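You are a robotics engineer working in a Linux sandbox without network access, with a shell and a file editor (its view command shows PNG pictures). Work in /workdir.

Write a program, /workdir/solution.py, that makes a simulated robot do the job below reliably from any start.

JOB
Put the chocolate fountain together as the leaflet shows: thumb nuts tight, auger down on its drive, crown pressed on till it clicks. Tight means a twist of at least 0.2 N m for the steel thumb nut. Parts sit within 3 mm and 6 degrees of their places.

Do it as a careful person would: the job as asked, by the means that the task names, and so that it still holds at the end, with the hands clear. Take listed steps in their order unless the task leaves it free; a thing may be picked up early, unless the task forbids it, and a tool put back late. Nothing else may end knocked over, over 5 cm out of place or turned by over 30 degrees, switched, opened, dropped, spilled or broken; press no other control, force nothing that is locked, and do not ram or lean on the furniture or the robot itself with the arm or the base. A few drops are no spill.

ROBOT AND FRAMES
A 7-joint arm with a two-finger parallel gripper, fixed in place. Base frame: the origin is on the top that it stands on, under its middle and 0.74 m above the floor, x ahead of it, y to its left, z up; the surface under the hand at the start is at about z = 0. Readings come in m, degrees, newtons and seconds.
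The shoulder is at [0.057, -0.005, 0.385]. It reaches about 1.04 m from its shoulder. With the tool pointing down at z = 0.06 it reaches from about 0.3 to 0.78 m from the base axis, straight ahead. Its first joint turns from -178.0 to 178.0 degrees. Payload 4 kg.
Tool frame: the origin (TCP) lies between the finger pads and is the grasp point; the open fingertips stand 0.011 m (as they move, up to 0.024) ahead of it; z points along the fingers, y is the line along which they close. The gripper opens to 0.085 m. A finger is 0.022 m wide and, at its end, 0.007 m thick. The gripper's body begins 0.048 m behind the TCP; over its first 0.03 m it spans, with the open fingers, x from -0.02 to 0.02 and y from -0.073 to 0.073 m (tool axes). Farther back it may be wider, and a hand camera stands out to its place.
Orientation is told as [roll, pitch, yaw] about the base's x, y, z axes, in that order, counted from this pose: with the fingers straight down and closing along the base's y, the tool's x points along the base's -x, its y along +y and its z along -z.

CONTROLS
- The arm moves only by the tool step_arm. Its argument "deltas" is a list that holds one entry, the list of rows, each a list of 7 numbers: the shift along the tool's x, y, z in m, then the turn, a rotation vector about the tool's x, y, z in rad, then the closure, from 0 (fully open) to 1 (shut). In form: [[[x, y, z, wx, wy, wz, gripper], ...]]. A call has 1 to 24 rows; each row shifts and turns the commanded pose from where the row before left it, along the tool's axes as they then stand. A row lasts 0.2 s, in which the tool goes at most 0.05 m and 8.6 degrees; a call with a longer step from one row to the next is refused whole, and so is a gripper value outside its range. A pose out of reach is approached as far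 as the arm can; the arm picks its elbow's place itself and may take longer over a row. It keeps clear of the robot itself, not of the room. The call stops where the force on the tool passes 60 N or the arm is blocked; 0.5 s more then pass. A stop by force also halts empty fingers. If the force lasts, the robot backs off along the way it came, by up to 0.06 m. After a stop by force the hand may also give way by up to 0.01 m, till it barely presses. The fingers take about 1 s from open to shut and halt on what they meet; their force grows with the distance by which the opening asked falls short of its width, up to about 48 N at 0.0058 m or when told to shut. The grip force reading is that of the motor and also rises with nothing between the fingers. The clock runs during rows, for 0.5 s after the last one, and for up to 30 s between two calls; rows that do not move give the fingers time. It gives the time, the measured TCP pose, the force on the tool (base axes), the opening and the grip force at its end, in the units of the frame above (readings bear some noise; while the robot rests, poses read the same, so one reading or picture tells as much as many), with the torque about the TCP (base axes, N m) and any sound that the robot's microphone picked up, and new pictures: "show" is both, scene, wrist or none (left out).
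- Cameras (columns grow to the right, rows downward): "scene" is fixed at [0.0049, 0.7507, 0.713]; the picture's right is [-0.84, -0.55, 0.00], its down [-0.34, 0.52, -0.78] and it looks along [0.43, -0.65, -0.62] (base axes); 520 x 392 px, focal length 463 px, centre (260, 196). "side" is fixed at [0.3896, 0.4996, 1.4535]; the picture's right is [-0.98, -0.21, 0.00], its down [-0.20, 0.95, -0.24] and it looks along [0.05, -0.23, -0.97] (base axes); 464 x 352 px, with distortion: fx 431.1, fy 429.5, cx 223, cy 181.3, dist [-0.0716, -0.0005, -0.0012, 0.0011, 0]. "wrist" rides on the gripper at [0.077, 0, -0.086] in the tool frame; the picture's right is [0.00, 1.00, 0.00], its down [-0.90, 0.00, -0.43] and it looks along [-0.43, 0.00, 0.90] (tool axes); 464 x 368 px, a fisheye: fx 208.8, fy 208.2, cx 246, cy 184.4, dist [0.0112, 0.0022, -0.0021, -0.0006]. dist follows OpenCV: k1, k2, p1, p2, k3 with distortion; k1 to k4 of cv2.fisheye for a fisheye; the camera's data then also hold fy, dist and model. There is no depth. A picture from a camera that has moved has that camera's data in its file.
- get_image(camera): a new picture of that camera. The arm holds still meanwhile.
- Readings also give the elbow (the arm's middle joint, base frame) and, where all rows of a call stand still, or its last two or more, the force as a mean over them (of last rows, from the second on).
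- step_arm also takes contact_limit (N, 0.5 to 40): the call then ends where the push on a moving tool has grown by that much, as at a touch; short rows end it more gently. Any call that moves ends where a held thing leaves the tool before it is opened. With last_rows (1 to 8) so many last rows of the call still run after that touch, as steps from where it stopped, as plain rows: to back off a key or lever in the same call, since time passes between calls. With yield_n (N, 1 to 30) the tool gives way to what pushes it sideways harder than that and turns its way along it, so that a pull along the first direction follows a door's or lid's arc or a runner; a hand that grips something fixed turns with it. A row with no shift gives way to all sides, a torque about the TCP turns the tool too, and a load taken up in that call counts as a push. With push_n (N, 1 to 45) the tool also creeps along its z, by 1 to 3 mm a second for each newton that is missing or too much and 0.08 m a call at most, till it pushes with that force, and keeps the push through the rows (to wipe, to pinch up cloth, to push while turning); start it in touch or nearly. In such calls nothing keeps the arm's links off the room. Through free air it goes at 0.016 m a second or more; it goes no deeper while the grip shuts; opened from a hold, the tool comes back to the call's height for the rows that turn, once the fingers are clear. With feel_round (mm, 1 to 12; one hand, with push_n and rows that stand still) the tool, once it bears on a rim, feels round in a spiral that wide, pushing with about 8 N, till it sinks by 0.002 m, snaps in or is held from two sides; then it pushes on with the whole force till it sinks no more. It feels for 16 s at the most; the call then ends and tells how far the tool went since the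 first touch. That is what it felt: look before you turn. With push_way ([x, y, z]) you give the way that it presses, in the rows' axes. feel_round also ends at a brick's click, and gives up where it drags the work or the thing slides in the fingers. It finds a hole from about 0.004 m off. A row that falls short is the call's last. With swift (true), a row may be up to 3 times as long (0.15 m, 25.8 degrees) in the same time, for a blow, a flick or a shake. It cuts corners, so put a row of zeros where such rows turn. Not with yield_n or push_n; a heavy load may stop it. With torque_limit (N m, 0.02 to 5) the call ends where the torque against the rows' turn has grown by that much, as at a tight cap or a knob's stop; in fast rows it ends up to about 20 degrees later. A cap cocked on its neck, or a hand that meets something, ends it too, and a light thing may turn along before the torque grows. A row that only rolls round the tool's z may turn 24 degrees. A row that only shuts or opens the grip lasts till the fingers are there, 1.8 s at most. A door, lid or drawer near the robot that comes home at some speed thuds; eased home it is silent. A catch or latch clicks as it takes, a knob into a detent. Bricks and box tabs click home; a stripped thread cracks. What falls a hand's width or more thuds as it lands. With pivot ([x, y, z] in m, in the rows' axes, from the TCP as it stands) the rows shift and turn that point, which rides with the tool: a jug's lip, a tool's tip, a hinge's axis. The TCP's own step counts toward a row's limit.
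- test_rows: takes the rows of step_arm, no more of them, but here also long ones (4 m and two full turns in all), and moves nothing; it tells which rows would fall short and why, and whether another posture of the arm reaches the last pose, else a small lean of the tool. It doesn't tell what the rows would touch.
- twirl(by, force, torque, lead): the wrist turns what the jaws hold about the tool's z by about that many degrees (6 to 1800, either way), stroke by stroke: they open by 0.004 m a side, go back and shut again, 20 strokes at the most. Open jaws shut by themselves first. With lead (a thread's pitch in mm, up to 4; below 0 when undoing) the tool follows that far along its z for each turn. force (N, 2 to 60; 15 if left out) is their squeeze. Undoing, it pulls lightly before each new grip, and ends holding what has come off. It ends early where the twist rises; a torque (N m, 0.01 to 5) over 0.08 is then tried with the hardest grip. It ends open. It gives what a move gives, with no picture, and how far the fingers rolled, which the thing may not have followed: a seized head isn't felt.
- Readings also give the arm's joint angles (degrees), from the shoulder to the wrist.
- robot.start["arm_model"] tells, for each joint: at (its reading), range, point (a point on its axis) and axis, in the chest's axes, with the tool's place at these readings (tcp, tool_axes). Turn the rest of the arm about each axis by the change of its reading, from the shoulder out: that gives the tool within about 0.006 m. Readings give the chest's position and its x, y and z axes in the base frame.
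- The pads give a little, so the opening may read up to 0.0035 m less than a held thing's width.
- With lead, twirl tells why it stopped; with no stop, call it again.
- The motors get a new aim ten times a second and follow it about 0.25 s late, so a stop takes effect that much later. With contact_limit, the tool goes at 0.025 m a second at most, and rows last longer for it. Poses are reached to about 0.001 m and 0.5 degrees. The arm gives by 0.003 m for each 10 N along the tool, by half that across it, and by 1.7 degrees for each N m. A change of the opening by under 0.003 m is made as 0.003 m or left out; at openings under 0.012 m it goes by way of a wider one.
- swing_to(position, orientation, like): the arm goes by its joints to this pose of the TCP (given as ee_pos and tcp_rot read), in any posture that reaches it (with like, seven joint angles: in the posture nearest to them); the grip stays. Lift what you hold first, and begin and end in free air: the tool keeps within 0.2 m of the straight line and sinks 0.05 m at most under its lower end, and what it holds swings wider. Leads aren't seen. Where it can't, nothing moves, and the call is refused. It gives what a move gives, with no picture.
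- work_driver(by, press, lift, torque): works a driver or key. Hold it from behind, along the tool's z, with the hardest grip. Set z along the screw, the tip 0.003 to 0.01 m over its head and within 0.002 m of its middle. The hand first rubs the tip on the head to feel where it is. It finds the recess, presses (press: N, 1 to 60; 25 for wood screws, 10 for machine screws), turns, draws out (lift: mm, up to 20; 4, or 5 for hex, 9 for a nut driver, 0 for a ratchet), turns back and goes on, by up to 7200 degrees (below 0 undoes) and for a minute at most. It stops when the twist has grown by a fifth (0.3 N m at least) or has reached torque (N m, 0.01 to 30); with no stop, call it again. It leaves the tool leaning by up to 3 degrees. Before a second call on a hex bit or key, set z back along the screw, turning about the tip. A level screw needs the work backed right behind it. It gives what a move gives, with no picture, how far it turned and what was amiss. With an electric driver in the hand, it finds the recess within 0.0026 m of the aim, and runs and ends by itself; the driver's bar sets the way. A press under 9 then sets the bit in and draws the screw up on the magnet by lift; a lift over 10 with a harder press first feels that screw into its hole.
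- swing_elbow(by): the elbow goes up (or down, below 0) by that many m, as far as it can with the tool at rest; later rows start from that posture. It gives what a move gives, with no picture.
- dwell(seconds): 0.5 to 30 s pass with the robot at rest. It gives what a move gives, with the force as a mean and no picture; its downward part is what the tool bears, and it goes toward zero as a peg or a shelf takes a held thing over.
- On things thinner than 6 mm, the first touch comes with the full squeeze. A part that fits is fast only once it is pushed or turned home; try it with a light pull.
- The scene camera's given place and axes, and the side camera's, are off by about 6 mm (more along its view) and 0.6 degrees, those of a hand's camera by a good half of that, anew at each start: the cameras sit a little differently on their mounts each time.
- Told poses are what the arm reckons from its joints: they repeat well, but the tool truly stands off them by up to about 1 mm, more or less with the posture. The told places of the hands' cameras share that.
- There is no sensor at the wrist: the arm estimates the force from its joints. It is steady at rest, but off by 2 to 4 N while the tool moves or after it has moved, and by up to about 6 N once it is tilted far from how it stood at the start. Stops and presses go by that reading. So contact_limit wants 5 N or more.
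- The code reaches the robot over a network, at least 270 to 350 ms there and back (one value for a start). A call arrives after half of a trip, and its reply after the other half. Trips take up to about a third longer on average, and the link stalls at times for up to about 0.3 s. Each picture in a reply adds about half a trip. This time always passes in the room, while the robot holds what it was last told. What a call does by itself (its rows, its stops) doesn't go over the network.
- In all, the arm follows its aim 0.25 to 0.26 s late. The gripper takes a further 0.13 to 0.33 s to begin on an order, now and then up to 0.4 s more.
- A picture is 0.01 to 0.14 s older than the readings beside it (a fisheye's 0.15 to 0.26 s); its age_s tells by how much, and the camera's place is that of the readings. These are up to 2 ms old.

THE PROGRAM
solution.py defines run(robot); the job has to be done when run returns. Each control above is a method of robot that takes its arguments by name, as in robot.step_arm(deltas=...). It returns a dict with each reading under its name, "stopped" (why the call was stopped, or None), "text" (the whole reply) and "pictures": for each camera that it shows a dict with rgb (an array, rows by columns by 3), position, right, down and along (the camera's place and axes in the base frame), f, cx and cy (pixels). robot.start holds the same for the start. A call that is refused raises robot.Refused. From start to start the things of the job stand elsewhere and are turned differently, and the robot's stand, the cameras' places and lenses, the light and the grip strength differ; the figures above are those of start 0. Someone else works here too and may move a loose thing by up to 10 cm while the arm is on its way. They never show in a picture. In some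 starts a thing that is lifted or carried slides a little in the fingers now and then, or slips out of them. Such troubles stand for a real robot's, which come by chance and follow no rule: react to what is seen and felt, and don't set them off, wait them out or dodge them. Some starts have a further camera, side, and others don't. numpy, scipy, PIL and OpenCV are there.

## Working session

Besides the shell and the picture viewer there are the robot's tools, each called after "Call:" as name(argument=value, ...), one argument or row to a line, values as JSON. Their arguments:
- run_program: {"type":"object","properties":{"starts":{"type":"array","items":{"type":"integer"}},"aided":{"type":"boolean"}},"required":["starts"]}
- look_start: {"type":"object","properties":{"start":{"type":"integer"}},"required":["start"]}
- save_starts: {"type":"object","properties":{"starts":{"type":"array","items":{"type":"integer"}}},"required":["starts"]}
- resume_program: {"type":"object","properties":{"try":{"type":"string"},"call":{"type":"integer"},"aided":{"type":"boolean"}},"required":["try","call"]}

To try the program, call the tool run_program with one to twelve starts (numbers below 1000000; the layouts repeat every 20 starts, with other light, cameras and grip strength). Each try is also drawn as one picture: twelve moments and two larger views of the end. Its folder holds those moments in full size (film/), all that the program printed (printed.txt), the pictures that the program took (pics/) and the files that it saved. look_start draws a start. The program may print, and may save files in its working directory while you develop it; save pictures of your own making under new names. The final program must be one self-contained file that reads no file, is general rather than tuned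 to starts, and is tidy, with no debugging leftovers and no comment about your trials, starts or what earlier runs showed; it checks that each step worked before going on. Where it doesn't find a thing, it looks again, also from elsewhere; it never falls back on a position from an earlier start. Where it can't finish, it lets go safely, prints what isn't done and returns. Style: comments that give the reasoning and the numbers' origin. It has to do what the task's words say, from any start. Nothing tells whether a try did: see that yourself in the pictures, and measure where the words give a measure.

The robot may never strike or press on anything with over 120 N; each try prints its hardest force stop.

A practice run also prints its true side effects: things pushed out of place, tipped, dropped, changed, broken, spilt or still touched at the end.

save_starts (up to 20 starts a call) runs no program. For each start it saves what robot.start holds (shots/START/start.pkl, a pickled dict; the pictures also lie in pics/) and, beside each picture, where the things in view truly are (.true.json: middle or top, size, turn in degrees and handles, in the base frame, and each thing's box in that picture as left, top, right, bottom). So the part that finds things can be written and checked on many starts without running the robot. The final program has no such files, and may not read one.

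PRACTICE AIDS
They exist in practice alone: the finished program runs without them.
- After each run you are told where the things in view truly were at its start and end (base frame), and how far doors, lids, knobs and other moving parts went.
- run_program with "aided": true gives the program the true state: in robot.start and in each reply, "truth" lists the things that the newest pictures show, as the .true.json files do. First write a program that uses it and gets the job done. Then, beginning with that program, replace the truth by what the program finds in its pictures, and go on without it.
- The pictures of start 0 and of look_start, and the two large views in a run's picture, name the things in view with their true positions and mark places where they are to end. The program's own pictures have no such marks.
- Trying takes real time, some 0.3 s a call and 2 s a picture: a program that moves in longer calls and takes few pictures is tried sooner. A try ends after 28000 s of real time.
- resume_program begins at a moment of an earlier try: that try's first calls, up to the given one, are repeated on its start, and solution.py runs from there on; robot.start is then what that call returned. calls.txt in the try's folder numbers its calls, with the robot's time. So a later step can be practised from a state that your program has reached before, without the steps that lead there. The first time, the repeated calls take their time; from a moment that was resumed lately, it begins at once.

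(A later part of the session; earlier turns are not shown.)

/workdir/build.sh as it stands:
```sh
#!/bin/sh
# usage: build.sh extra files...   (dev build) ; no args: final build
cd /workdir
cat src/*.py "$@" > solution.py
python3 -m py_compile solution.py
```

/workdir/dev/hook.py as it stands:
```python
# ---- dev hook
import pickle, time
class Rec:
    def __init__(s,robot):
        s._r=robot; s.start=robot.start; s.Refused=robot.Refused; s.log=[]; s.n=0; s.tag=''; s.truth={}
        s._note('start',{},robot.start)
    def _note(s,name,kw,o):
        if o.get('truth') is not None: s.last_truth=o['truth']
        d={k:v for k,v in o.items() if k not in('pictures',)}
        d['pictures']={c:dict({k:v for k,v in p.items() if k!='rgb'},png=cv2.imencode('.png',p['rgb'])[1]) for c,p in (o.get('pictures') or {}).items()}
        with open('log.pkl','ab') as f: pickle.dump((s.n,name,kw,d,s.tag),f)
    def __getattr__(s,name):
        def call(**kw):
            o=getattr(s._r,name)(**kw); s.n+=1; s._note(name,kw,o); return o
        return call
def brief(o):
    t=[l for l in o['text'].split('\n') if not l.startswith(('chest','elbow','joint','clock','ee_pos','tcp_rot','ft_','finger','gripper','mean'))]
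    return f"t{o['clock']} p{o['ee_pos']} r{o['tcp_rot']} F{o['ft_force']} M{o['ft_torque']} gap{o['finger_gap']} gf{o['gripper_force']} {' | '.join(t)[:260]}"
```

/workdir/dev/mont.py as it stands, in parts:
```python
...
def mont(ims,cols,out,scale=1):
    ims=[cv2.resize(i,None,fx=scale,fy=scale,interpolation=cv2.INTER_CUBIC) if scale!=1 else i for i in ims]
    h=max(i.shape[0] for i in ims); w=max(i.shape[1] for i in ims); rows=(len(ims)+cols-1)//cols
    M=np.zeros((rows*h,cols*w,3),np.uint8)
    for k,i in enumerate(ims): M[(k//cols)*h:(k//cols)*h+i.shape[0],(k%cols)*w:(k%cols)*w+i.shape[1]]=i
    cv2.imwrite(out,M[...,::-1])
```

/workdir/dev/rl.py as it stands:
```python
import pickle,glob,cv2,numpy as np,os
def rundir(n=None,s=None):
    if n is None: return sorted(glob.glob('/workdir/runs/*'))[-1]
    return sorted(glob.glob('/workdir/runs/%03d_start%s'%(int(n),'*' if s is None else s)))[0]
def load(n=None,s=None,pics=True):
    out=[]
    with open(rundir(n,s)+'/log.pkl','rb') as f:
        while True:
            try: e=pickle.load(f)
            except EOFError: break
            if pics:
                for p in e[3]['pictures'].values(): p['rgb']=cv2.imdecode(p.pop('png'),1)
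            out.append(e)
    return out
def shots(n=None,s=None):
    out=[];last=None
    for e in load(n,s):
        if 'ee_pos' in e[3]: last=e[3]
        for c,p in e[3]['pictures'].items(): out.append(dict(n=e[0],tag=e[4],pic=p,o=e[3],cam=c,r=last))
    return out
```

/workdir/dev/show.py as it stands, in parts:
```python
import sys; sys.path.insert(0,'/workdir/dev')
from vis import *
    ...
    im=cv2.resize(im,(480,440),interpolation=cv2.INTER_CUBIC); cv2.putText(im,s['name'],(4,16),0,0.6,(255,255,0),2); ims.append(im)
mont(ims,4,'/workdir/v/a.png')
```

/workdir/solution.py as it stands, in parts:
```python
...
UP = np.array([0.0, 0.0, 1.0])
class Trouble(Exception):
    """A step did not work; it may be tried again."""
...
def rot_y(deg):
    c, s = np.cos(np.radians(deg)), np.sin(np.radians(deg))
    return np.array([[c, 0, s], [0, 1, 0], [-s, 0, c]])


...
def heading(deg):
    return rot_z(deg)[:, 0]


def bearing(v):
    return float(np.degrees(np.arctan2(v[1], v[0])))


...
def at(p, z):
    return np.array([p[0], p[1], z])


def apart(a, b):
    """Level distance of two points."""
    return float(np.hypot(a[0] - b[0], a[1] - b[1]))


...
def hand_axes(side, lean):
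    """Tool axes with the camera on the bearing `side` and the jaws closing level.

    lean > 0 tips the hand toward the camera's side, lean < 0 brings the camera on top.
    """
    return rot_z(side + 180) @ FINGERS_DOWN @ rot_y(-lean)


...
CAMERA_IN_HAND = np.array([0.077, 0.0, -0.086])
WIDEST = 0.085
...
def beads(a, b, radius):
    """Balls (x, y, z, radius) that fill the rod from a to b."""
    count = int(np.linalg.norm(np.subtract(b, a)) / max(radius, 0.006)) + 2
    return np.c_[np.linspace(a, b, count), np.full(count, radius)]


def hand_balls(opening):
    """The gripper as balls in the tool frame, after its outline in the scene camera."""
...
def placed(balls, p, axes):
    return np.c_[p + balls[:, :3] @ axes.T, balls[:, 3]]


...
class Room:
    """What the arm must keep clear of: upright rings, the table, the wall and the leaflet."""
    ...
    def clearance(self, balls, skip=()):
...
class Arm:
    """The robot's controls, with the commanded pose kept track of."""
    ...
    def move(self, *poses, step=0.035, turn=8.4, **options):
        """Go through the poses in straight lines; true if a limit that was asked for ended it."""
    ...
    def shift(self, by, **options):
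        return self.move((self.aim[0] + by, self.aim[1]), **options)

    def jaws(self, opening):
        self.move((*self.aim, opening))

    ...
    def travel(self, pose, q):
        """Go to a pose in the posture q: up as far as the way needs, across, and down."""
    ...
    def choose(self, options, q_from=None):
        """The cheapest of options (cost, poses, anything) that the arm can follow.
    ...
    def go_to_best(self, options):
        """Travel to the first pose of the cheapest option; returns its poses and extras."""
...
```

Call:
run_program(
  starts=[20,22,29,32],
  aided=true,
)

```text
start 20: the program ran to its end; ended at 129 s after 58 calls; force stops 0; side effects: none; picture: runs/010_start20/film.png
truly, at the start (base frame, m): chocolate fountain base middle [0.485, -0.026, 0.047], turned 127.0 degrees; shaft seal middle [0.368, 0.204, 0.024], turned 108.0 degrees; fountain column middle [0.168, 0.185, 0.105], turned 108.0 degrees; fountain auger middle [0.129, 0.304, 0.104], turned 108.0 degrees; large fountain tier middle [0.731, -0.268, 0.025], turned 133.0 degrees; spacer sleeve middle [0.282, 0.178, 0.032], turned 108.0 degrees; middle fountain tier middle [0.727, -0.112, 0.025], turned 133.0 degrees; spacer sleeve middle [0.254, 0.261, 0.032], turned 108.0 degrees; small fountain tier middle [0.856, -0.172, 0.025], turned 133.0 degrees; fountain crown middle [0.226, 0.345, 0.034], turned 108.0 degrees; steel thumb nut middle [0.342, 0.28, 0.028], turned 108.0 degrees; steel thumb nut middle [0.317, 0.356, 0.028], turned 108.0 degrees; fountain parts board middle [0.244, 0.258, 0.01], turned 108.0 degrees
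truly, at the end (base frame, m): chocolate fountain base middle [0.485, -0.026, 0.047], turned 127.0 degrees; shaft seal middle [0.368, 0.204, 0.024], turned 108.0 degrees; fountain column middle [0.168, 0.185, 0.105], turned 108.0 degrees; fountain auger middle [0.129, 0.304, 0.104], turned 108.0 degrees; large fountain tier middle [0.731, -0.268, 0.025], turned 133.0 degrees; spacer sleeve middle [0.282, 0.178, 0.032], turned 108.0 degrees; middle fountain tier middle [0.727, -0.112, 0.025], turned 133.0 degrees; spacer sleeve middle [0.254, 0.261, 0.032], turned 108.0 degrees; small fountain tier middle [0.856, -0.172, 0.025], turned 133.0 degrees; fountain crown middle [0.226, 0.345, 0.034], turned 108.0 degrees; steel thumb nut middle [0.342, 0.28, 0.028], turned 108.0 degrees; steel thumb nut middle [0.317, 0.356, 0.028], turned 108.0 degrees; fountain parts board middle [0.244, 0.258, 0.01], turned 108.0 degrees
{'fountain parts board': ([0.244, 0.258, 0.01], 108.0), 'fountain tray': ([0.746, -0.185, 0.006], 133.0), 'fountain leaflet': ([0.361, -0.331, 0.133], 152.0)}

start 22: the program ran to its end; ended at 134 s after 61 calls; force stops 0; side effects: none; picture: runs/010_start22/film.png
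truly, at the start (base frame, m): chocolate fountain base middle [0.379, 0.115, 0.047], turned 46.0 degrees; shaft seal middle [0.289, 0.346, 0.024], turned 131.0 degrees; fountain column middle [0.112, 0.253, 0.105], turned 131.0 degrees; fountain auger middle [0.03, 0.348, 0.104], turned 131.0 degrees; large fountain tier middle [0.658, -0.189, 0.025], turned 142.0 degrees; spacer sleeve middle [0.22, 0.289, 0.032], turned 131.0 degrees; middle fountain tier middle [0.628, -0.036, 0.025], turned 142.0 degrees; spacer sleeve middle [0.162, 0.356, 0.032], turned 131.0 degrees; small fountain tier middle [0.766, -0.074, 0.025], turned 142.0 degrees; fountain crown middle [0.105, 0.423, 0.034], turned 131.0 degrees; steel thumb nut middle [0.237, 0.407, 0.028], turned 131.0 degrees; steel thumb nut middle [0.185, 0.468, 0.028], turned 131.0 degrees
truly, at the end (base frame, m): chocolate fountain base middle [0.379, 0.115, 0.047], turned 46.0 degrees; shaft seal middle [0.289, 0.346, 0.024], turned 131.0 degrees; fountain column middle [0.112, 0.253, 0.105], turned 131.0 degrees; fountain auger middle [0.03, 0.348, 0.104], turned 131.0 degrees; large fountain tier middle [0.658, -0.189, 0.025], turned 142.0 degrees; spacer sleeve middle [0.22, 0.289, 0.032], turned 131.0 degrees; middle fountain tier middle [0.628, -0.036, 0.025], turned 142.0 degrees; spacer sleeve middle [0.162, 0.356, 0.032], turned 131.0 degrees; small fountain tier middle [0.766, -0.074, 0.025], turned 142.0 degrees; fountain crown middle [0.105, 0.423, 0.034], turned 131.0 degrees; steel thumb nut middle [0.237, 0.407, 0.028], turned 131.0 degrees; steel thumb nut middle [0.185, 0.468, 0.028], turned 131.0 degrees; fountain parts board middle [0.155, 0.349, 0.01], turned 131.0 degrees
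{'fountain tray': ([0.659, -0.104, 0.006], 142.0), 'fountain leaflet': ([0.419, -0.282, 0.133], 138.0), 'fountain parts board': ([0.155, 0.349, 0.01], 131.0)}

start 29: the program ran to its end; ended at 133 s after 61 calls; force stops 0; side effects: none; picture: runs/010_start29/film.png
truly, at the start (base frame, m): chocolate fountain base middle [0.444, -0.143, 0.047], turned -114.0 degrees; shaft seal middle [0.432, 0.097, 0.024], turned 96.0 degrees; fountain column middle [0.233, 0.121, 0.105], turned 96.0 degrees; fountain auger middle [0.22, 0.245, 0.104], turned 96.0 degrees; large fountain tier middle [0.388, -0.544, 0.025], turned 96.0 degrees; spacer sleeve middle [0.342, 0.089, 0.032], turned 96.0 degrees; middle fountain tier middle [0.478, -0.417, 0.025], turned 96.0 degrees; spacer sleeve middle [0.333, 0.177, 0.032], turned 96.0 degrees; small fountain tier middle [0.545, -0.543, 0.025], turned 96.0 degrees; fountain crown middle [0.323, 0.264, 0.034], turned 96.0 degrees; steel thumb nut middle [0.423, 0.177, 0.028], turned 96.0 degrees; steel thumb nut middle [0.414, 0.256, 0.028], turned 96.0 degrees; fountain tray middle [0.449, -0.486, 0.006], turned 96.0 degrees
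truly, at the end (base frame, m): chocolate fountain base middle [0.444, -0.143, 0.047], turned -114.0 degrees; shaft seal middle [0.432, 0.097, 0.024], turned 96.0 degrees; fountain column middle [0.233, 0.121, 0.105], turned 96.0 degrees; fountain auger middle [0.22, 0.245, 0.104], turned 96.0 degrees; large fountain tier middle [0.388, -0.544, 0.025], turned 96.0 degrees; spacer sleeve middle [0.342, 0.089, 0.032], turned 96.0 degrees; middle fountain tier middle [0.478, -0.417, 0.025], turned 96.0 degrees; spacer sleeve middle [0.333, 0.177, 0.032], turned 96.0 degrees; small fountain tier middle [0.545, -0.543, 0.025], turned 96.0 degrees; fountain crown middle [0.323, 0.264, 0.034], turned 96.0 degrees; steel thumb nut middle [0.423, 0.177, 0.028], turned 96.0 degrees; steel thumb nut middle [0.414, 0.256, 0.028], turned 96.0 degrees; fountain parts board middle [0.323, 0.176, 0.01], turned 96.0 degrees
{'fountain tray': ([0.449, -0.486, 0.006], 96.0), 'fountain leaflet': ([0.131, -0.449, 0.133], 88.0), 'fountain parts board': ([0.323, 0.176, 0.01], 96.0)}

start 32: the program ran to its end; ended at 119 s after 57 calls; force stops 0; side effects: none; picture: runs/010_start32/film.png
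truly, at the start (base frame, m): chocolate fountain base middle [0.425, 0.347, 0.047], turned 113.0 degrees; shaft seal middle [0.2, 0.471, 0.024], turned -179.0 degrees; fountain column middle [0.159, 0.275, 0.105], turned -179.0 degrees; fountain auger middle [0.034, 0.273, 0.104], turned -179.0 degrees; large fountain tier middle [0.78, 0.304, 0.025], turned 176.0 degrees; spacer sleeve middle [0.2, 0.381, 0.032], turned -179.0 degrees; middle fountain tier middle [0.67, 0.414, 0.025], turned 176.0 degrees; spacer sleeve middle [0.112, 0.379, 0.032], turned -179.0 degrees; small fountain tier middle [0.805, 0.459, 0.025], turned 176.0 degrees; fountain crown middle [0.024, 0.378, 0.034], turned -179.0 degrees; steel thumb nut middle [0.12, 0.47, 0.028], turned -179.0 degrees; steel thumb nut middle [0.04, 0.468, 0.028], turned -179.0 degrees; fountain leaflet middle [0.677, 0.026, 0.133], turned -171.0 degrees
truly, at the end (base frame, m): chocolate fountain base middle [0.425, 0.347, 0.047], turned 113.0 degrees; shaft seal middle [0.2, 0.471, 0.024], turned -179.0 degrees; fountain column middle [0.159, 0.275, 0.105], turned -179.0 degrees; fountain auger middle [0.034, 0.273, 0.104], turned -179.0 degrees; large fountain tier middle [0.78, 0.304, 0.025], turned 176.0 degrees; spacer sleeve middle [0.2, 0.381, 0.032], turned -179.0 degrees; middle fountain tier middle [0.67, 0.414, 0.025], turned 176.0 degrees; spacer sleeve middle [0.112, 0.379, 0.032], turned -179.0 degrees; small fountain tier middle [0.805, 0.459, 0.025], turned 176.0 degrees; fountain crown middle [0.024, 0.378, 0.034], turned -179.0 degrees; steel thumb nut middle [0.12, 0.47, 0.028], turned -179.0 degrees; steel thumb nut middle [0.04, 0.468, 0.028], turned -179.0 degrees; fountain parts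 board middle [0.112, 0.369, 0.01], turned -179.0 degrees
auger no way there: it found no way there; nothing moved
{'fountain leaflet': ([0.677, 0.026, 0.133], -171.0), 'fountain tray': ([0.733, 0.374, 0.006], 176.0), 'fountain parts board': ([0.112, 0.369, 0.01], -179.0)}
```

```bash
cd /workdir && cat > dev/m1.py <<'E'
import sys; sys.path.insert(0,'/workdir/dev')
from rl import *; from mont import mont
n,s=sys.argv[1],sys.argv[2]
tags=sys.argv[3].split(',') if len(sys.argv)>3 else None
S=[x for x in shots(n,s) if x['cam']=='wrist' and (not tags or x['tag'] in tags)]
ims=[]
for x in S:
    im=x['pic']['rgb'].copy(); cv2.putText(im,f"{x['n']} {x['tag']}",(4,16),0,0.6,(255,255,0),2); ims.append(im)
mont(ims,int(sys.argv[4]) if len(sys.argv)>4 else 4,'/workdir/v/a.png')
print(len(S))
E
python3 dev/m1.py 10 20
```

```text
18
```

View /workdir/v/a.png

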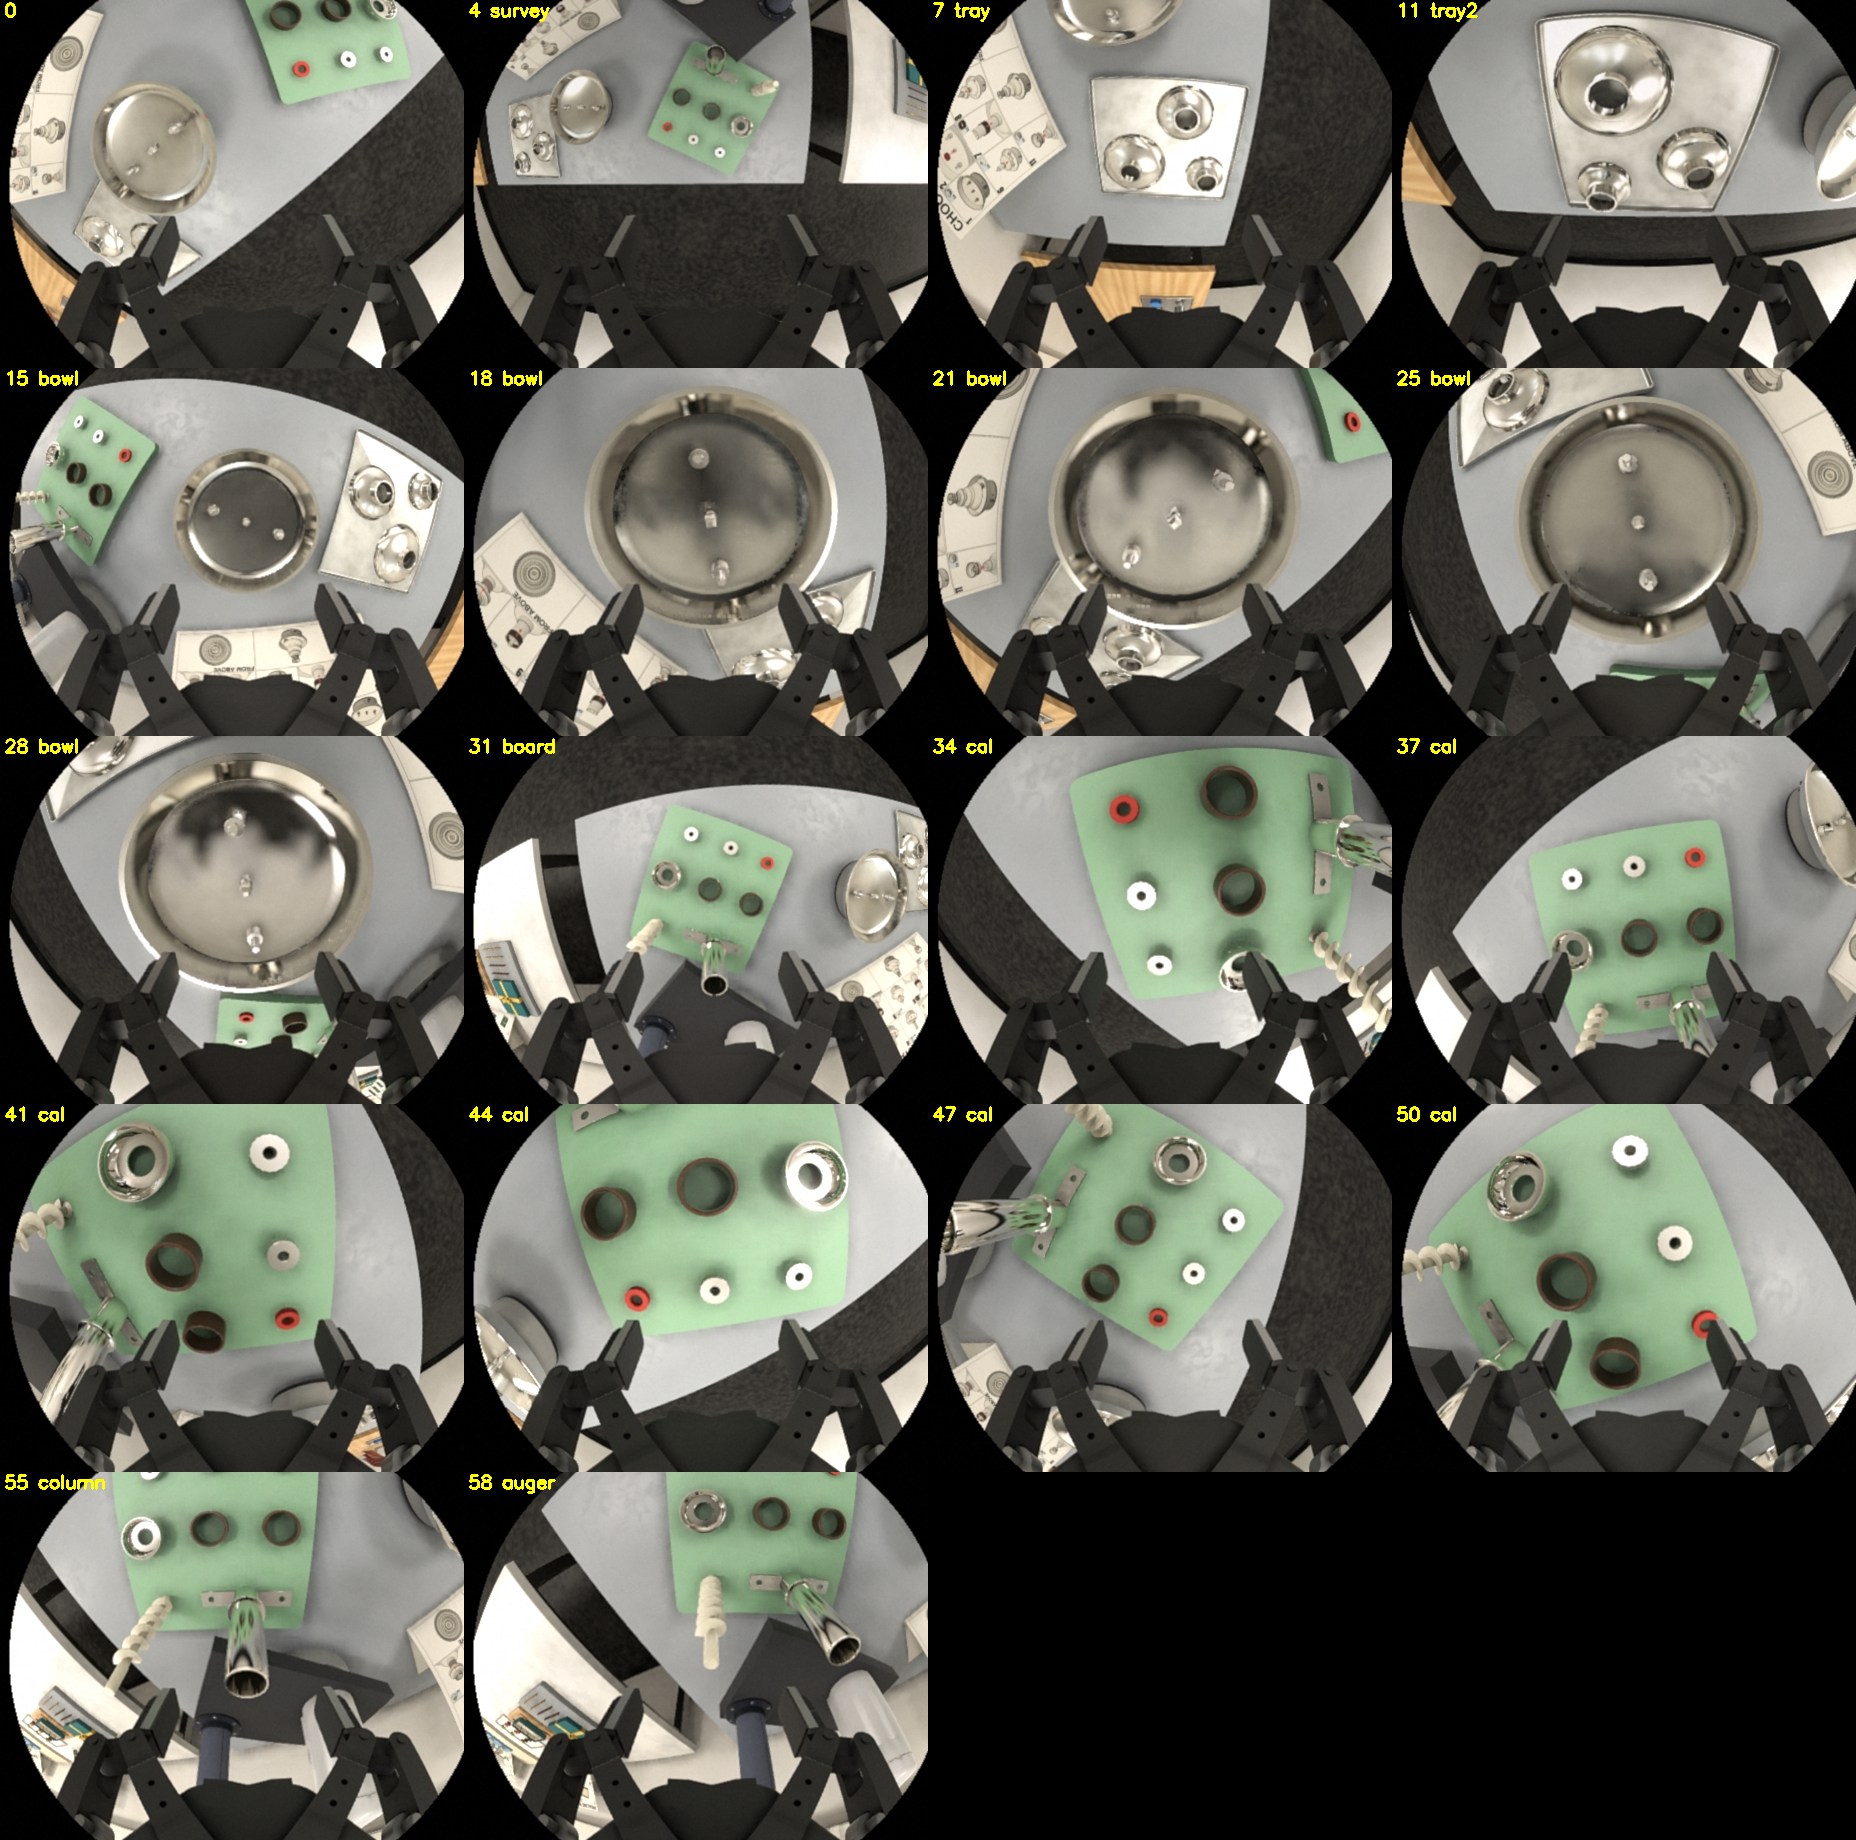

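```bash
cd /workdir && python3 - <<'E'
import sys; sys.path.insert(0,'/workdir/dev')
from rl import *; from mont import mont
ims=[]
for s in (22,29,32):
    S=[x for x in shots(10,s) if x['cam']=='wrist']
    for k in (1,2,3,4,6,9,12,16):
        x=S[k]; im=x['pic']['rgb'].copy(); cv2.putText(im,f"{s} {x['n']} {x['tag']}",(4,16),0,0.6,(255,255,0),2); ims.append(im[:300])
mont(ims,4,'/workdir/v/a.png')
E
```

```text
(no output)
```

View /workdir/v/a.png

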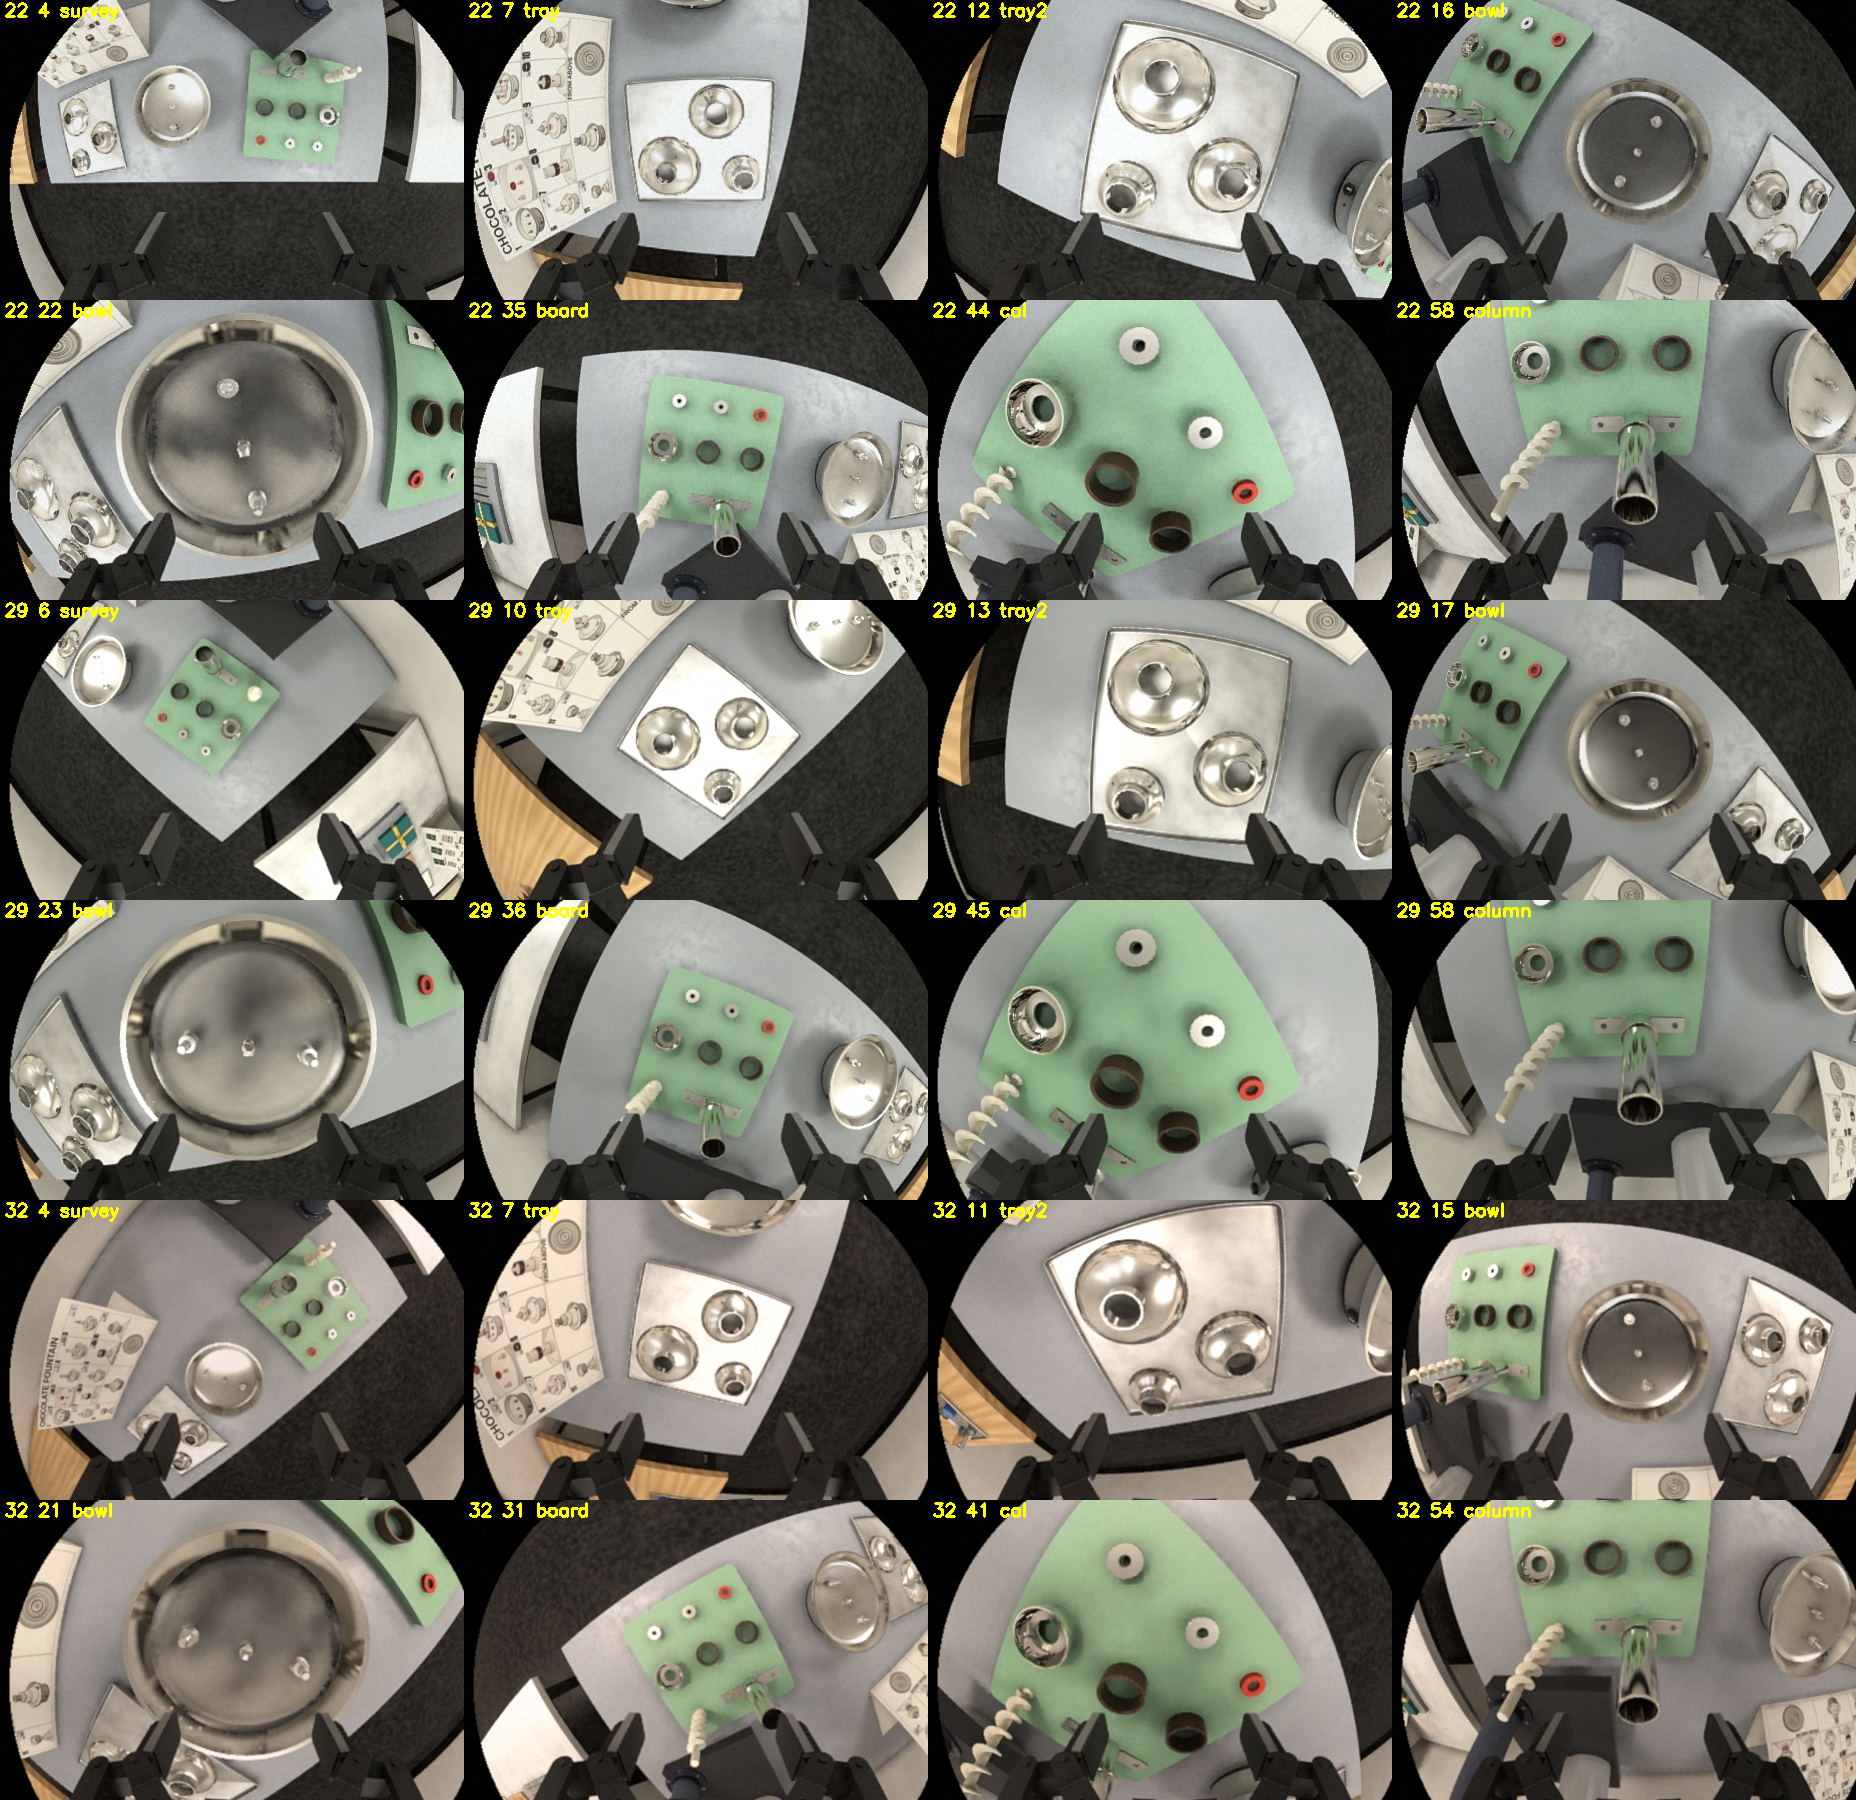

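```bash
cd /workdir && python3 - <<'E'
import sys; sys.path.insert(0,'/workdir/dev')
from rl import *
L=load(10,20,pics=False)
for t in L[2+2][3]['truth']: print(t)
print([k for k in L[0][3]]); print({k:v for k,v in L[4][3]['pictures']['wrist'].items() if k!='png'})
E
ls runs/003_start0 runs/003_start0/pics | head -40; ls -la --time-style=full-iso runs/010_start2*/log.pkl runs/010_start2*/calls.txt solution.py
```

```text
{'name': 'chocolate fountain base', 'centre': [0.485, -0.026, 0.047], 'size': [0.208, 0.203, 0.093], 'yaw': 127.0, 'tilt': 0, 'foot_top_z': [0.0, 0.093]}
{'name': 'shaft seal', 'centre': [0.368, 0.204, 0.024], 'size': [0.026, 0.026, 0.008], 'yaw': 108.0, 'tilt': 0, 'foot_top_z': [0.02, 0.028]}
{'name': 'fountain column', 'centre': [0.168, 0.185, 0.105], 'size': [0.132, 0.046, 0.17], 'yaw': 108.0, 'tilt': 0, 'foot_top_z': [0.02, 0.19]}
{'name': 'fountain auger', 'centre': [0.129, 0.304, 0.104], 'size': [0.029, 0.029, 0.2], 'yaw': 108.0, 'tilt': 0, 'foot_top_z': [0.004, 0.204]}
{'name': 'large fountain tier', 'centre': [0.731, -0.268, 0.025], 'size': [0.14, 0.133, 0.042], 'yaw': 133.0, 'tilt': 0, 'foot_top_z': [0.004, 0.046]}
{'name': 'spacer sleeve', 'centre': [0.282, 0.178, 0.032], 'size': [0.046, 0.044, 0.023], 'yaw': 108.0, 'tilt': 0, 'foot_top_z': [0.02, 0.043]}
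{'name': 'middle fountain tier', 'centre': [0.727, -0.112, 0.025], 'size': [0.112, 0.107, 0.042], 'yaw': 133.0, 'tilt': 0, 'foot_top_z': [0.004, 0.046]}
{'name': 'spacer sleeve', 'centre': [0.254, 0.261, 0.032], 'size': [0.046, 0.044, 0.023], 'yaw': 108.0, 'tilt': 0, 'foot_top_z': [0.02, 0.043]}
{'name': 'small fountain tier', 'centre': [0.856, -0.172, 0.025], 'size': [0.086, 0.082, 0.042], 'yaw': 133.0, 'tilt': 0, 'foot_top_z': [0.004, 0.046]}
{'name': 'fountain crown', 'centre': [0.226, 0.345, 0.034], 'size': [0.057, 0.054, 0.028], 'yaw': 108.0, 'tilt': 0, 'foot_top_z': [0.02, 0.048]}
{'name': 'steel thumb nut', 'centre': [0.342, 0.28, 0.028], 'size': [0.027, 0.027, 0.015], 'yaw': 108.0, 'tilt': 0, 'foot_top_z': [0.02, 0.035]}
{'name': 'steel thumb nut', 'centre': [0.317, 0.356, 0.028], 'size': [0.027, 0.027, 0.015], 'yaw': 108.0, 'tilt': 0, 'foot_top_z': [0.02, 0.035]}
['stopped', 'text', 'clock', 'ee_pos', 'tcp_rot', 'ft_force', 'ft_torque', 'finger_gap', 'gripper_force', 'joint angles', 'elbow', 'chest position', 'chest axes', 'truth', 'arm_model', 'pictures']
{'position': array([0.2559, 0.2558, 0.5923]), 'right': array([-0.7073,  0.7069,  0.001 ]), 'down': array([0.6635, 0.6636, 0.3456]), 'along': array([ 0.2437,  0.2451, -0.9383]), 'f': 208.8, 'cx': 246.0, 'cy': 184.4, 'fy': 208.2, 'dist': array([ 0.0112,  0.0022, -0.0021, -0.0006]), 'model': 'fisheye', 'age_s': 0.196}
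runs/003_start0:
calls.txt
film
film.png
pics
printed.txt
shots.pkl
solution.py

runs/003_start0/pics:
000_scene.json
000_scene.png
000_side.json
000_side.png
000_wrist.json
000_wrist.png
005_wrist.json
005_wrist.png
008_wrist.json
008_wrist.png
012_wrist.json
012_wrist.png
015_wrist.json
015_wrist.png
019_wrist.json
019_wrist.png
022_wrist.json
022_wrist.png
027_wrist.json
027_wrist.png
031_wrist.json
031_wrist.png
034_wrist.json
034_wrist.png
038_wrist.json
038_wrist.png
042_wrist.json
042_wrist.png
043_scene.json
043_scene.png
-rw-r--r-- 1 agent agent    1071 1970-01-01 00:00:00.000000000 +0000 runs/010_start20/calls.txt
-rw-r--r-- 1 agent agent 5137718 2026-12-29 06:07:44.315994144 +0000 runs/010_start20/log.pkl
-rw-r--r-- 1 agent agent    1128 1970-01-01 00:00:00.000000000 +0000 runs/010_start22/calls.txt
-rw-r--r-- 1 agent agent 5790290 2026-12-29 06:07:44.839994169 +0000 runs/010_start22/log.pkl
-rw-r--r-- 1 agent agent    1130 1970-01-01 00:00:00.000000000 +0000 runs/010_start29/calls.txt
-rw-r--r-- 1 agent agent 5077984 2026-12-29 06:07:39.715993924 +0000 runs/010_start29/log.pkl
-rw-r--r-- 1 agent agent   21243 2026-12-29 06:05:27.103183974 +0000 solution.py
```

```bash
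cd /workdir
cat > dev/j1.py <<'E'
Part = namedtuple('Part', 'width hold depth leans outline')
def tier(radius, leans):
    return Part(0.044, 0.040, 0.011, leans, [(0.019, 0.023, 0.02, 0.042), (0.02, 0.5*radius+0.012, 0.0, 0.026), (0.02, radius, 0, 0.014)])
PARTS = {
    'seal': Part(0.026, 0.0065, 0.0205, (0, 8, -8), [(0.006, 0.013, 0, 0.008)]),
    'column': Part(0.038, 0.152, 0.008, (15, 22, 8, 30), [(0, 0.02, 0, 0.17), (0, 0.066, 0, 0.004)]),
    'nut': Part(0.026, 0.011, 0.018, (20, 24), [(0.004, 0.0135, 0, 0.015)]),
    'auger': Part(0.011, 0.19, 0.016, (0, 10, -10), [(0, 0.0145, 0, 0.165), (0, 0.006, 0.16, 0.2)]),
    'large': tier(0.070, (-62, -66, -58)),
    'middle': tier(0.056, (-54, -58, -50, -62)),
    'small': tier(0.043, (-35, -42, -28, -50, 25, 32)),
    'sleeve': Part(0.046, 0.018, 0.011, (-56, -60, -52, -45, -64), [(0.02, 0.023, 0, 0.023)]),
    'crown': Part(0.057, 0.022, 0.010, (0, 8, -8), [(0, 0.0285, 0, 0.028)]),
}
NAMES={'shaft seal':'seal','fountain column':'column','fountain auger':'auger','large fountain tier':'large','middle fountain tier':'middle','small fountain tier':'small','spacer sleeve':'sleeve','fountain crown':'crown','steel thumb nut':'nut','chocolate fountain base':'bowl','fountain leaflet':'leaflet','fountain tray':'tray','fountain parts board':'board'}
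def kind(name): return name.split()[0]
def grip_pose(part, foot, side, lean):
    axes = hand_axes(side, lean)
    return foot + part.hold * UP - part.depth * axes[:, 2], axes
def raised(pose, by): return pose[0] + by * UP, pose[1]
def view_pose(target,dist,side,lean):
    axes=hand_axes(side,lean); along=axes@rot_y(8)@np.array([-0.43,0,0.903])
    return target-dist*along-axes@CAMERA_IN_HAND,axes
class Job:
    def __init__(s, robot):
        s.robot=robot; s.room=Room(); s.arm=Arm(robot,s.room); s.foot={}; s.yaw={}; s.tilt={}; s.held=None
        s.upd()
    def upd(s):
        tr=s.robot.last_truth
        for t in tr:
            k=NAMES.get(t['name'])
            if not k: continue
            f=at(t['centre'],t['foot_top_z'][0])
            if k in('nut','sleeve'):
                old=[n for n in s.foot if kind(n)==k]
                if s.held and kind(s.held)==k and np.linalg.norm(f-s.arm.p)<0.04: k=s.held
                else:
                    near=[n for n in old if np.linalg.norm(s.foot[n]-f)<0.015]
                    k=near[0] if near else (f'{k} {len(old)+1}' if len(old)<2 else min(old,key=lambda n:np.linalg.norm(s.foot[n]-f)))
            s.foot[k]=f; s.yaw[k]=t['yaw']; s.tilt[k]=t['tilt']
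        s.furnish()
    def furnish(s):
        for n,f in s.foot.items():
            if kind(n) in PARTS:
                if n==s.held: s.room.rings.pop(n,None); continue
                rings=PARTS[kind(n)].outline
                if n=='column': rings=[(0,0.0195,0,0.17),(0,0.023,0,0.048)]
                s.room.rings[n]=[(f[0],f[1],a,b,f[2]+c,f[2]+d) for a,b,c,d in rings]
            elif n=='bowl': s.room.rings[n]=[(f[0],f[1],0.088,0.105,0,0.094),(f[0],f[1],0,0.1,0,0.06)]
            elif n=='leaflet':
                a,b=heading(s.yaw[n]),heading(s.yaw[n]+90)
                faces=[[*a,a@f+0.22],[*-a,-a@f+0.22],[0,0,1,0.275]]
                for sg in(1,-1):
                    nn=sg*b*0.265+UP*0.0965; nn/=np.linalg.norm(nn); faces.append([*nn,nn@at(f,0.265)+0.02])
                s.room.blocks[n]=np.array(faces)
        if 'large' in s.foot and 'board' in s.foot and 'wall' not in s.room.blocks and 'tray' in s.foot:
            n=heading(bearing(s.foot['board']-s.foot['tray'])-90); s.room.blocks['wall']=np.array([[*n,-0.13]])
    def shot(s,tag,scene=False):
        s.robot.tag=tag
        if scene: s.robot.get_image(camera='scene'); s.upd()
        s.robot.get_image(camera='wrist'); s.upd()
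    def say(s,tag,*names):
        print(tag,brief(s.arm.reply),*[(n,s.foot[n].tolist(),s.yaw[n],s.tilt[n]) for n in names])
    def survey(s):
        arm=s.arm
        arm.shift(max(0.45-arm.p[2],0.01)*UP)
        arm.go_to_best([(0,[(0.43*heading(45)+0.5*UP,hand_axes(225,-5))],None)]); s.shot('survey',True)
        arm.go_to_best([(abs(d),[view_pose(at(s.foot['bowl'],0.05),0.5,bearing(-s.foot['bowl'])+d,-5)],None) for d in (0,30,-30)]); s.shot('survey')
    def options(s,part,foot,lean,sides,lift,need,skip,opening):
        hand=hand_balls(opening); out=[]
        for side in sides:
            pose=grip_pose(part,foot,side,lean)
            gap=min(s.room.clearance(placed(hand,*raised(pose,h)),skip) for h in (0,lift/3,2*lift/3,lift))
            if gap>need: out.append((3000*max(0,0.012-gap),[raised(pose,lift),pose],(side,lean,gap)))
        return out
    def fetch(s,name,places,sides=range(0,360,15),lift=0.05):
        """places(lean) -> options"""
        arm=s.arm; part=PARTS[kind(name)]; opening=min(part.width+0.026,WIDEST)
        for _ in range(4):
            best=None
            for rank,lean in enumerate(part.leans):
                pick=arm.choose(s.options(part,s.foot[name],lean,sides,lift,0.004,(name,'table'),opening))
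                place=pick and arm.choose(places(lean),pick[1][0])
                if place and (not best or pick[0]+place[0]+8*rank<best[0]): best=(pick[0]+place[0]+8*rank,pick,place)
            if not best: raise Trouble('no grip for '+name)
            _,qs,poses,(side,lean,gap)=best[1]
            print('plan',name,round(best[0]),side,lean,round(gap,4),'place',best[2][3])
            f0=s.foot[name]
            arm.jaws(opening); arm.travel(poses[0],qs[0]); s.shot('pre:'+name)
            if apart(f0,s.foot[name])>0.005: print('moved'); continue
            arm.move(poses[1],step=0.02); s.shot('at:'+name)
            if apart(f0,s.foot[name])>0.005: print('moved late'); arm.move(poses[0]); continue
            break
        arm.jaws(part.width-0.008 if name!='seal' else part.width-0.003); s.held=name; s.furnish(); s.say('grip',name)
        s.lean=lean; s.side=side; s.part=part; s.foot_in_hand=poses[1][1].T@(s.foot[name]-poses[1][0])
        balls=[]
        for a,b,c,d in part.outline:
            r=min((b-a)/2+0.002,0.012)
            for ang in range(0,360,30): balls.append(beads((b-r)*heading(ang)+(c+min(r,(d-c)/2))*UP,(b-r)*heading(ang)+(d-min(r,(d-c)/2))*UP,r))
        balls=np.vstack(balls); balls[:,:3]=balls[:,:3]@poses[1][1]+s.foot_in_hand; arm.load=balls
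        arm.move(poses[0],step=0.02); s.shot('held:'+name); s.say('held',name)
    def let_go(s,extra=0.02):
        n=s.held; s.arm.jaws(min(s.part.width+extra,WIDEST)); s.shot('open:'+n); s.arm.load=None; s.held=None; s.furnish(); s.say('open',n)
    def put(s,name,target,entry,places,limit=6):
        arm=s.arm
        poses,extra=arm.go_to_best(places(s.lean)); s.shot('over:'+name); s.say('over',name)
        arm.move(raised(poses[-1],entry-target[2]+0.006),step=0.015); s.shot('near:'+name); s.say('near',name,'bowl')
        r=arm.move(raised(poses[-1],entry-target[2]-0.01) if entry-target[2]>0.03 else raised(poses[-1],-0.003),step=0.002,contact_limit=limit); s.shot('in:'+name); s.say('in %s'%r,name)
        if not r and entry-target[2]>0.03:
            r=arm.move(raised(poses[-1],-0.006),step=0.004,contact_limit=limit); s.shot('down:'+name); s.say('down %s'%r,name)
        return poses
    def simple(s,name,target,entry,sides=range(0,360,15),pick_sides=range(0,360,15),skip=(),lift=0.05):
        part=PARTS[kind(name)]
        places=lambda lean: s.options(part,target,lean,sides,entry-target[2]+0.035,0.003,(name,*skip),min(part.width+0.012,WIDEST))
        s.fetch(name,places,pick_sides,lift)
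        return s.put(name,target,entry,places)
    def seal(s):
        poses=s.simple('seal',at(s.foot['bowl'],0.06),0.083,skip=('bowl',))
        s.let_go(); s.arm.shift(0.06*UP); s.shot('done:seal'); s.say('done','seal','bowl')
    def column(s):
        y=s.yaw['column']; b=s.yaw['bowl']
        poses=s.simple('column',at(s.foot['bowl'],0.072),0.093,sides=(b+90,b-90),pick_sides=(y+90,y-90))
        s.let_go(); s.arm.shift(0.06*UP); s.shot('done:column'); s.say('done','column','bowl')
    def stud(s,sign): return at(s.foot['bowl']+sign*0.052*heading(s.yaw['bowl']),0.075)
    def nut(s,name,sign):
        arm=s.arm; part=PARTS['nut']; az=s.yaw['bowl']+(0 if sign>0 else 180); stud=s.stud(sign)
        def places(lean):
            out=[]
            for span in (90,68,45):
                for mid in (0,12,-12,23,-23):
                    if abs(mid)+span/2>45.5: continue
                    poses=[grip_pose(part,stud,az+mid+d*span/2,lean) for d in (1,0,-1)]
                    out.append((2*(90-span),[raised(poses[0],0.05)]+poses,(az+mid,span)))
            return out
        s.fetch(name,places)
        poses,(mid,span)=arm.go_to_best(places(s.lean)); s.shot('over:'+name); s.say('over',name)
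        arm.move(raised(poses[1],0.024),step=0.015); s.shot('near:'+name); s.say('near',name,'bowl')
        r=arm.move(raised(poses[1],0.0075),step=0.002,contact_limit=7); s.shot('in:'+name); s.say('in %s'%r,name)
        arm.load=None; s.held=None
        s.screw(name,sign,mid,span,0.0825)
    def screw(s,name,sign,mid,span,z):
        arm=s.arm; part=PARTS['nut']; n=int(span/8.3)+1
        for k in range(60):
            stud=s.stud(sign); dz=0.00125*span/360
            arc=[grip_pose(part,at(stud,z-dz*i/n),mid+span/2-span*i/n,s.lean) for i in range(n+1)]
            r=arm.move(*arc[1:],turn=8.5,torque_limit=0.35); s.say(f'stroke{k} {r}')
            z=max(z-dz,0.075)
            arm.jaws(0.036); s.shot('stroke:'+name); print('   ',s.foot[name].tolist(),s.yaw[name],s.foot['bowl'].tolist(),s.yaw['bowl'])
            if r and s.foot[name][2]<0.0765: break
            arm.move(*[(*p,0.036) for p in arc[::-1][1:]],(*arc[0],0.018),turn=8.5)
        arm.shift(0.05*UP); s.shot('done:'+name)
def run(robot):
    robot=Rec(robot); j=Job(robot)
    j.survey(); j.seal(); j.column(); j.nut('nut 1',1)
E
./build.sh dev/hook.py dev/j1.py
```

```text
(no output)
```

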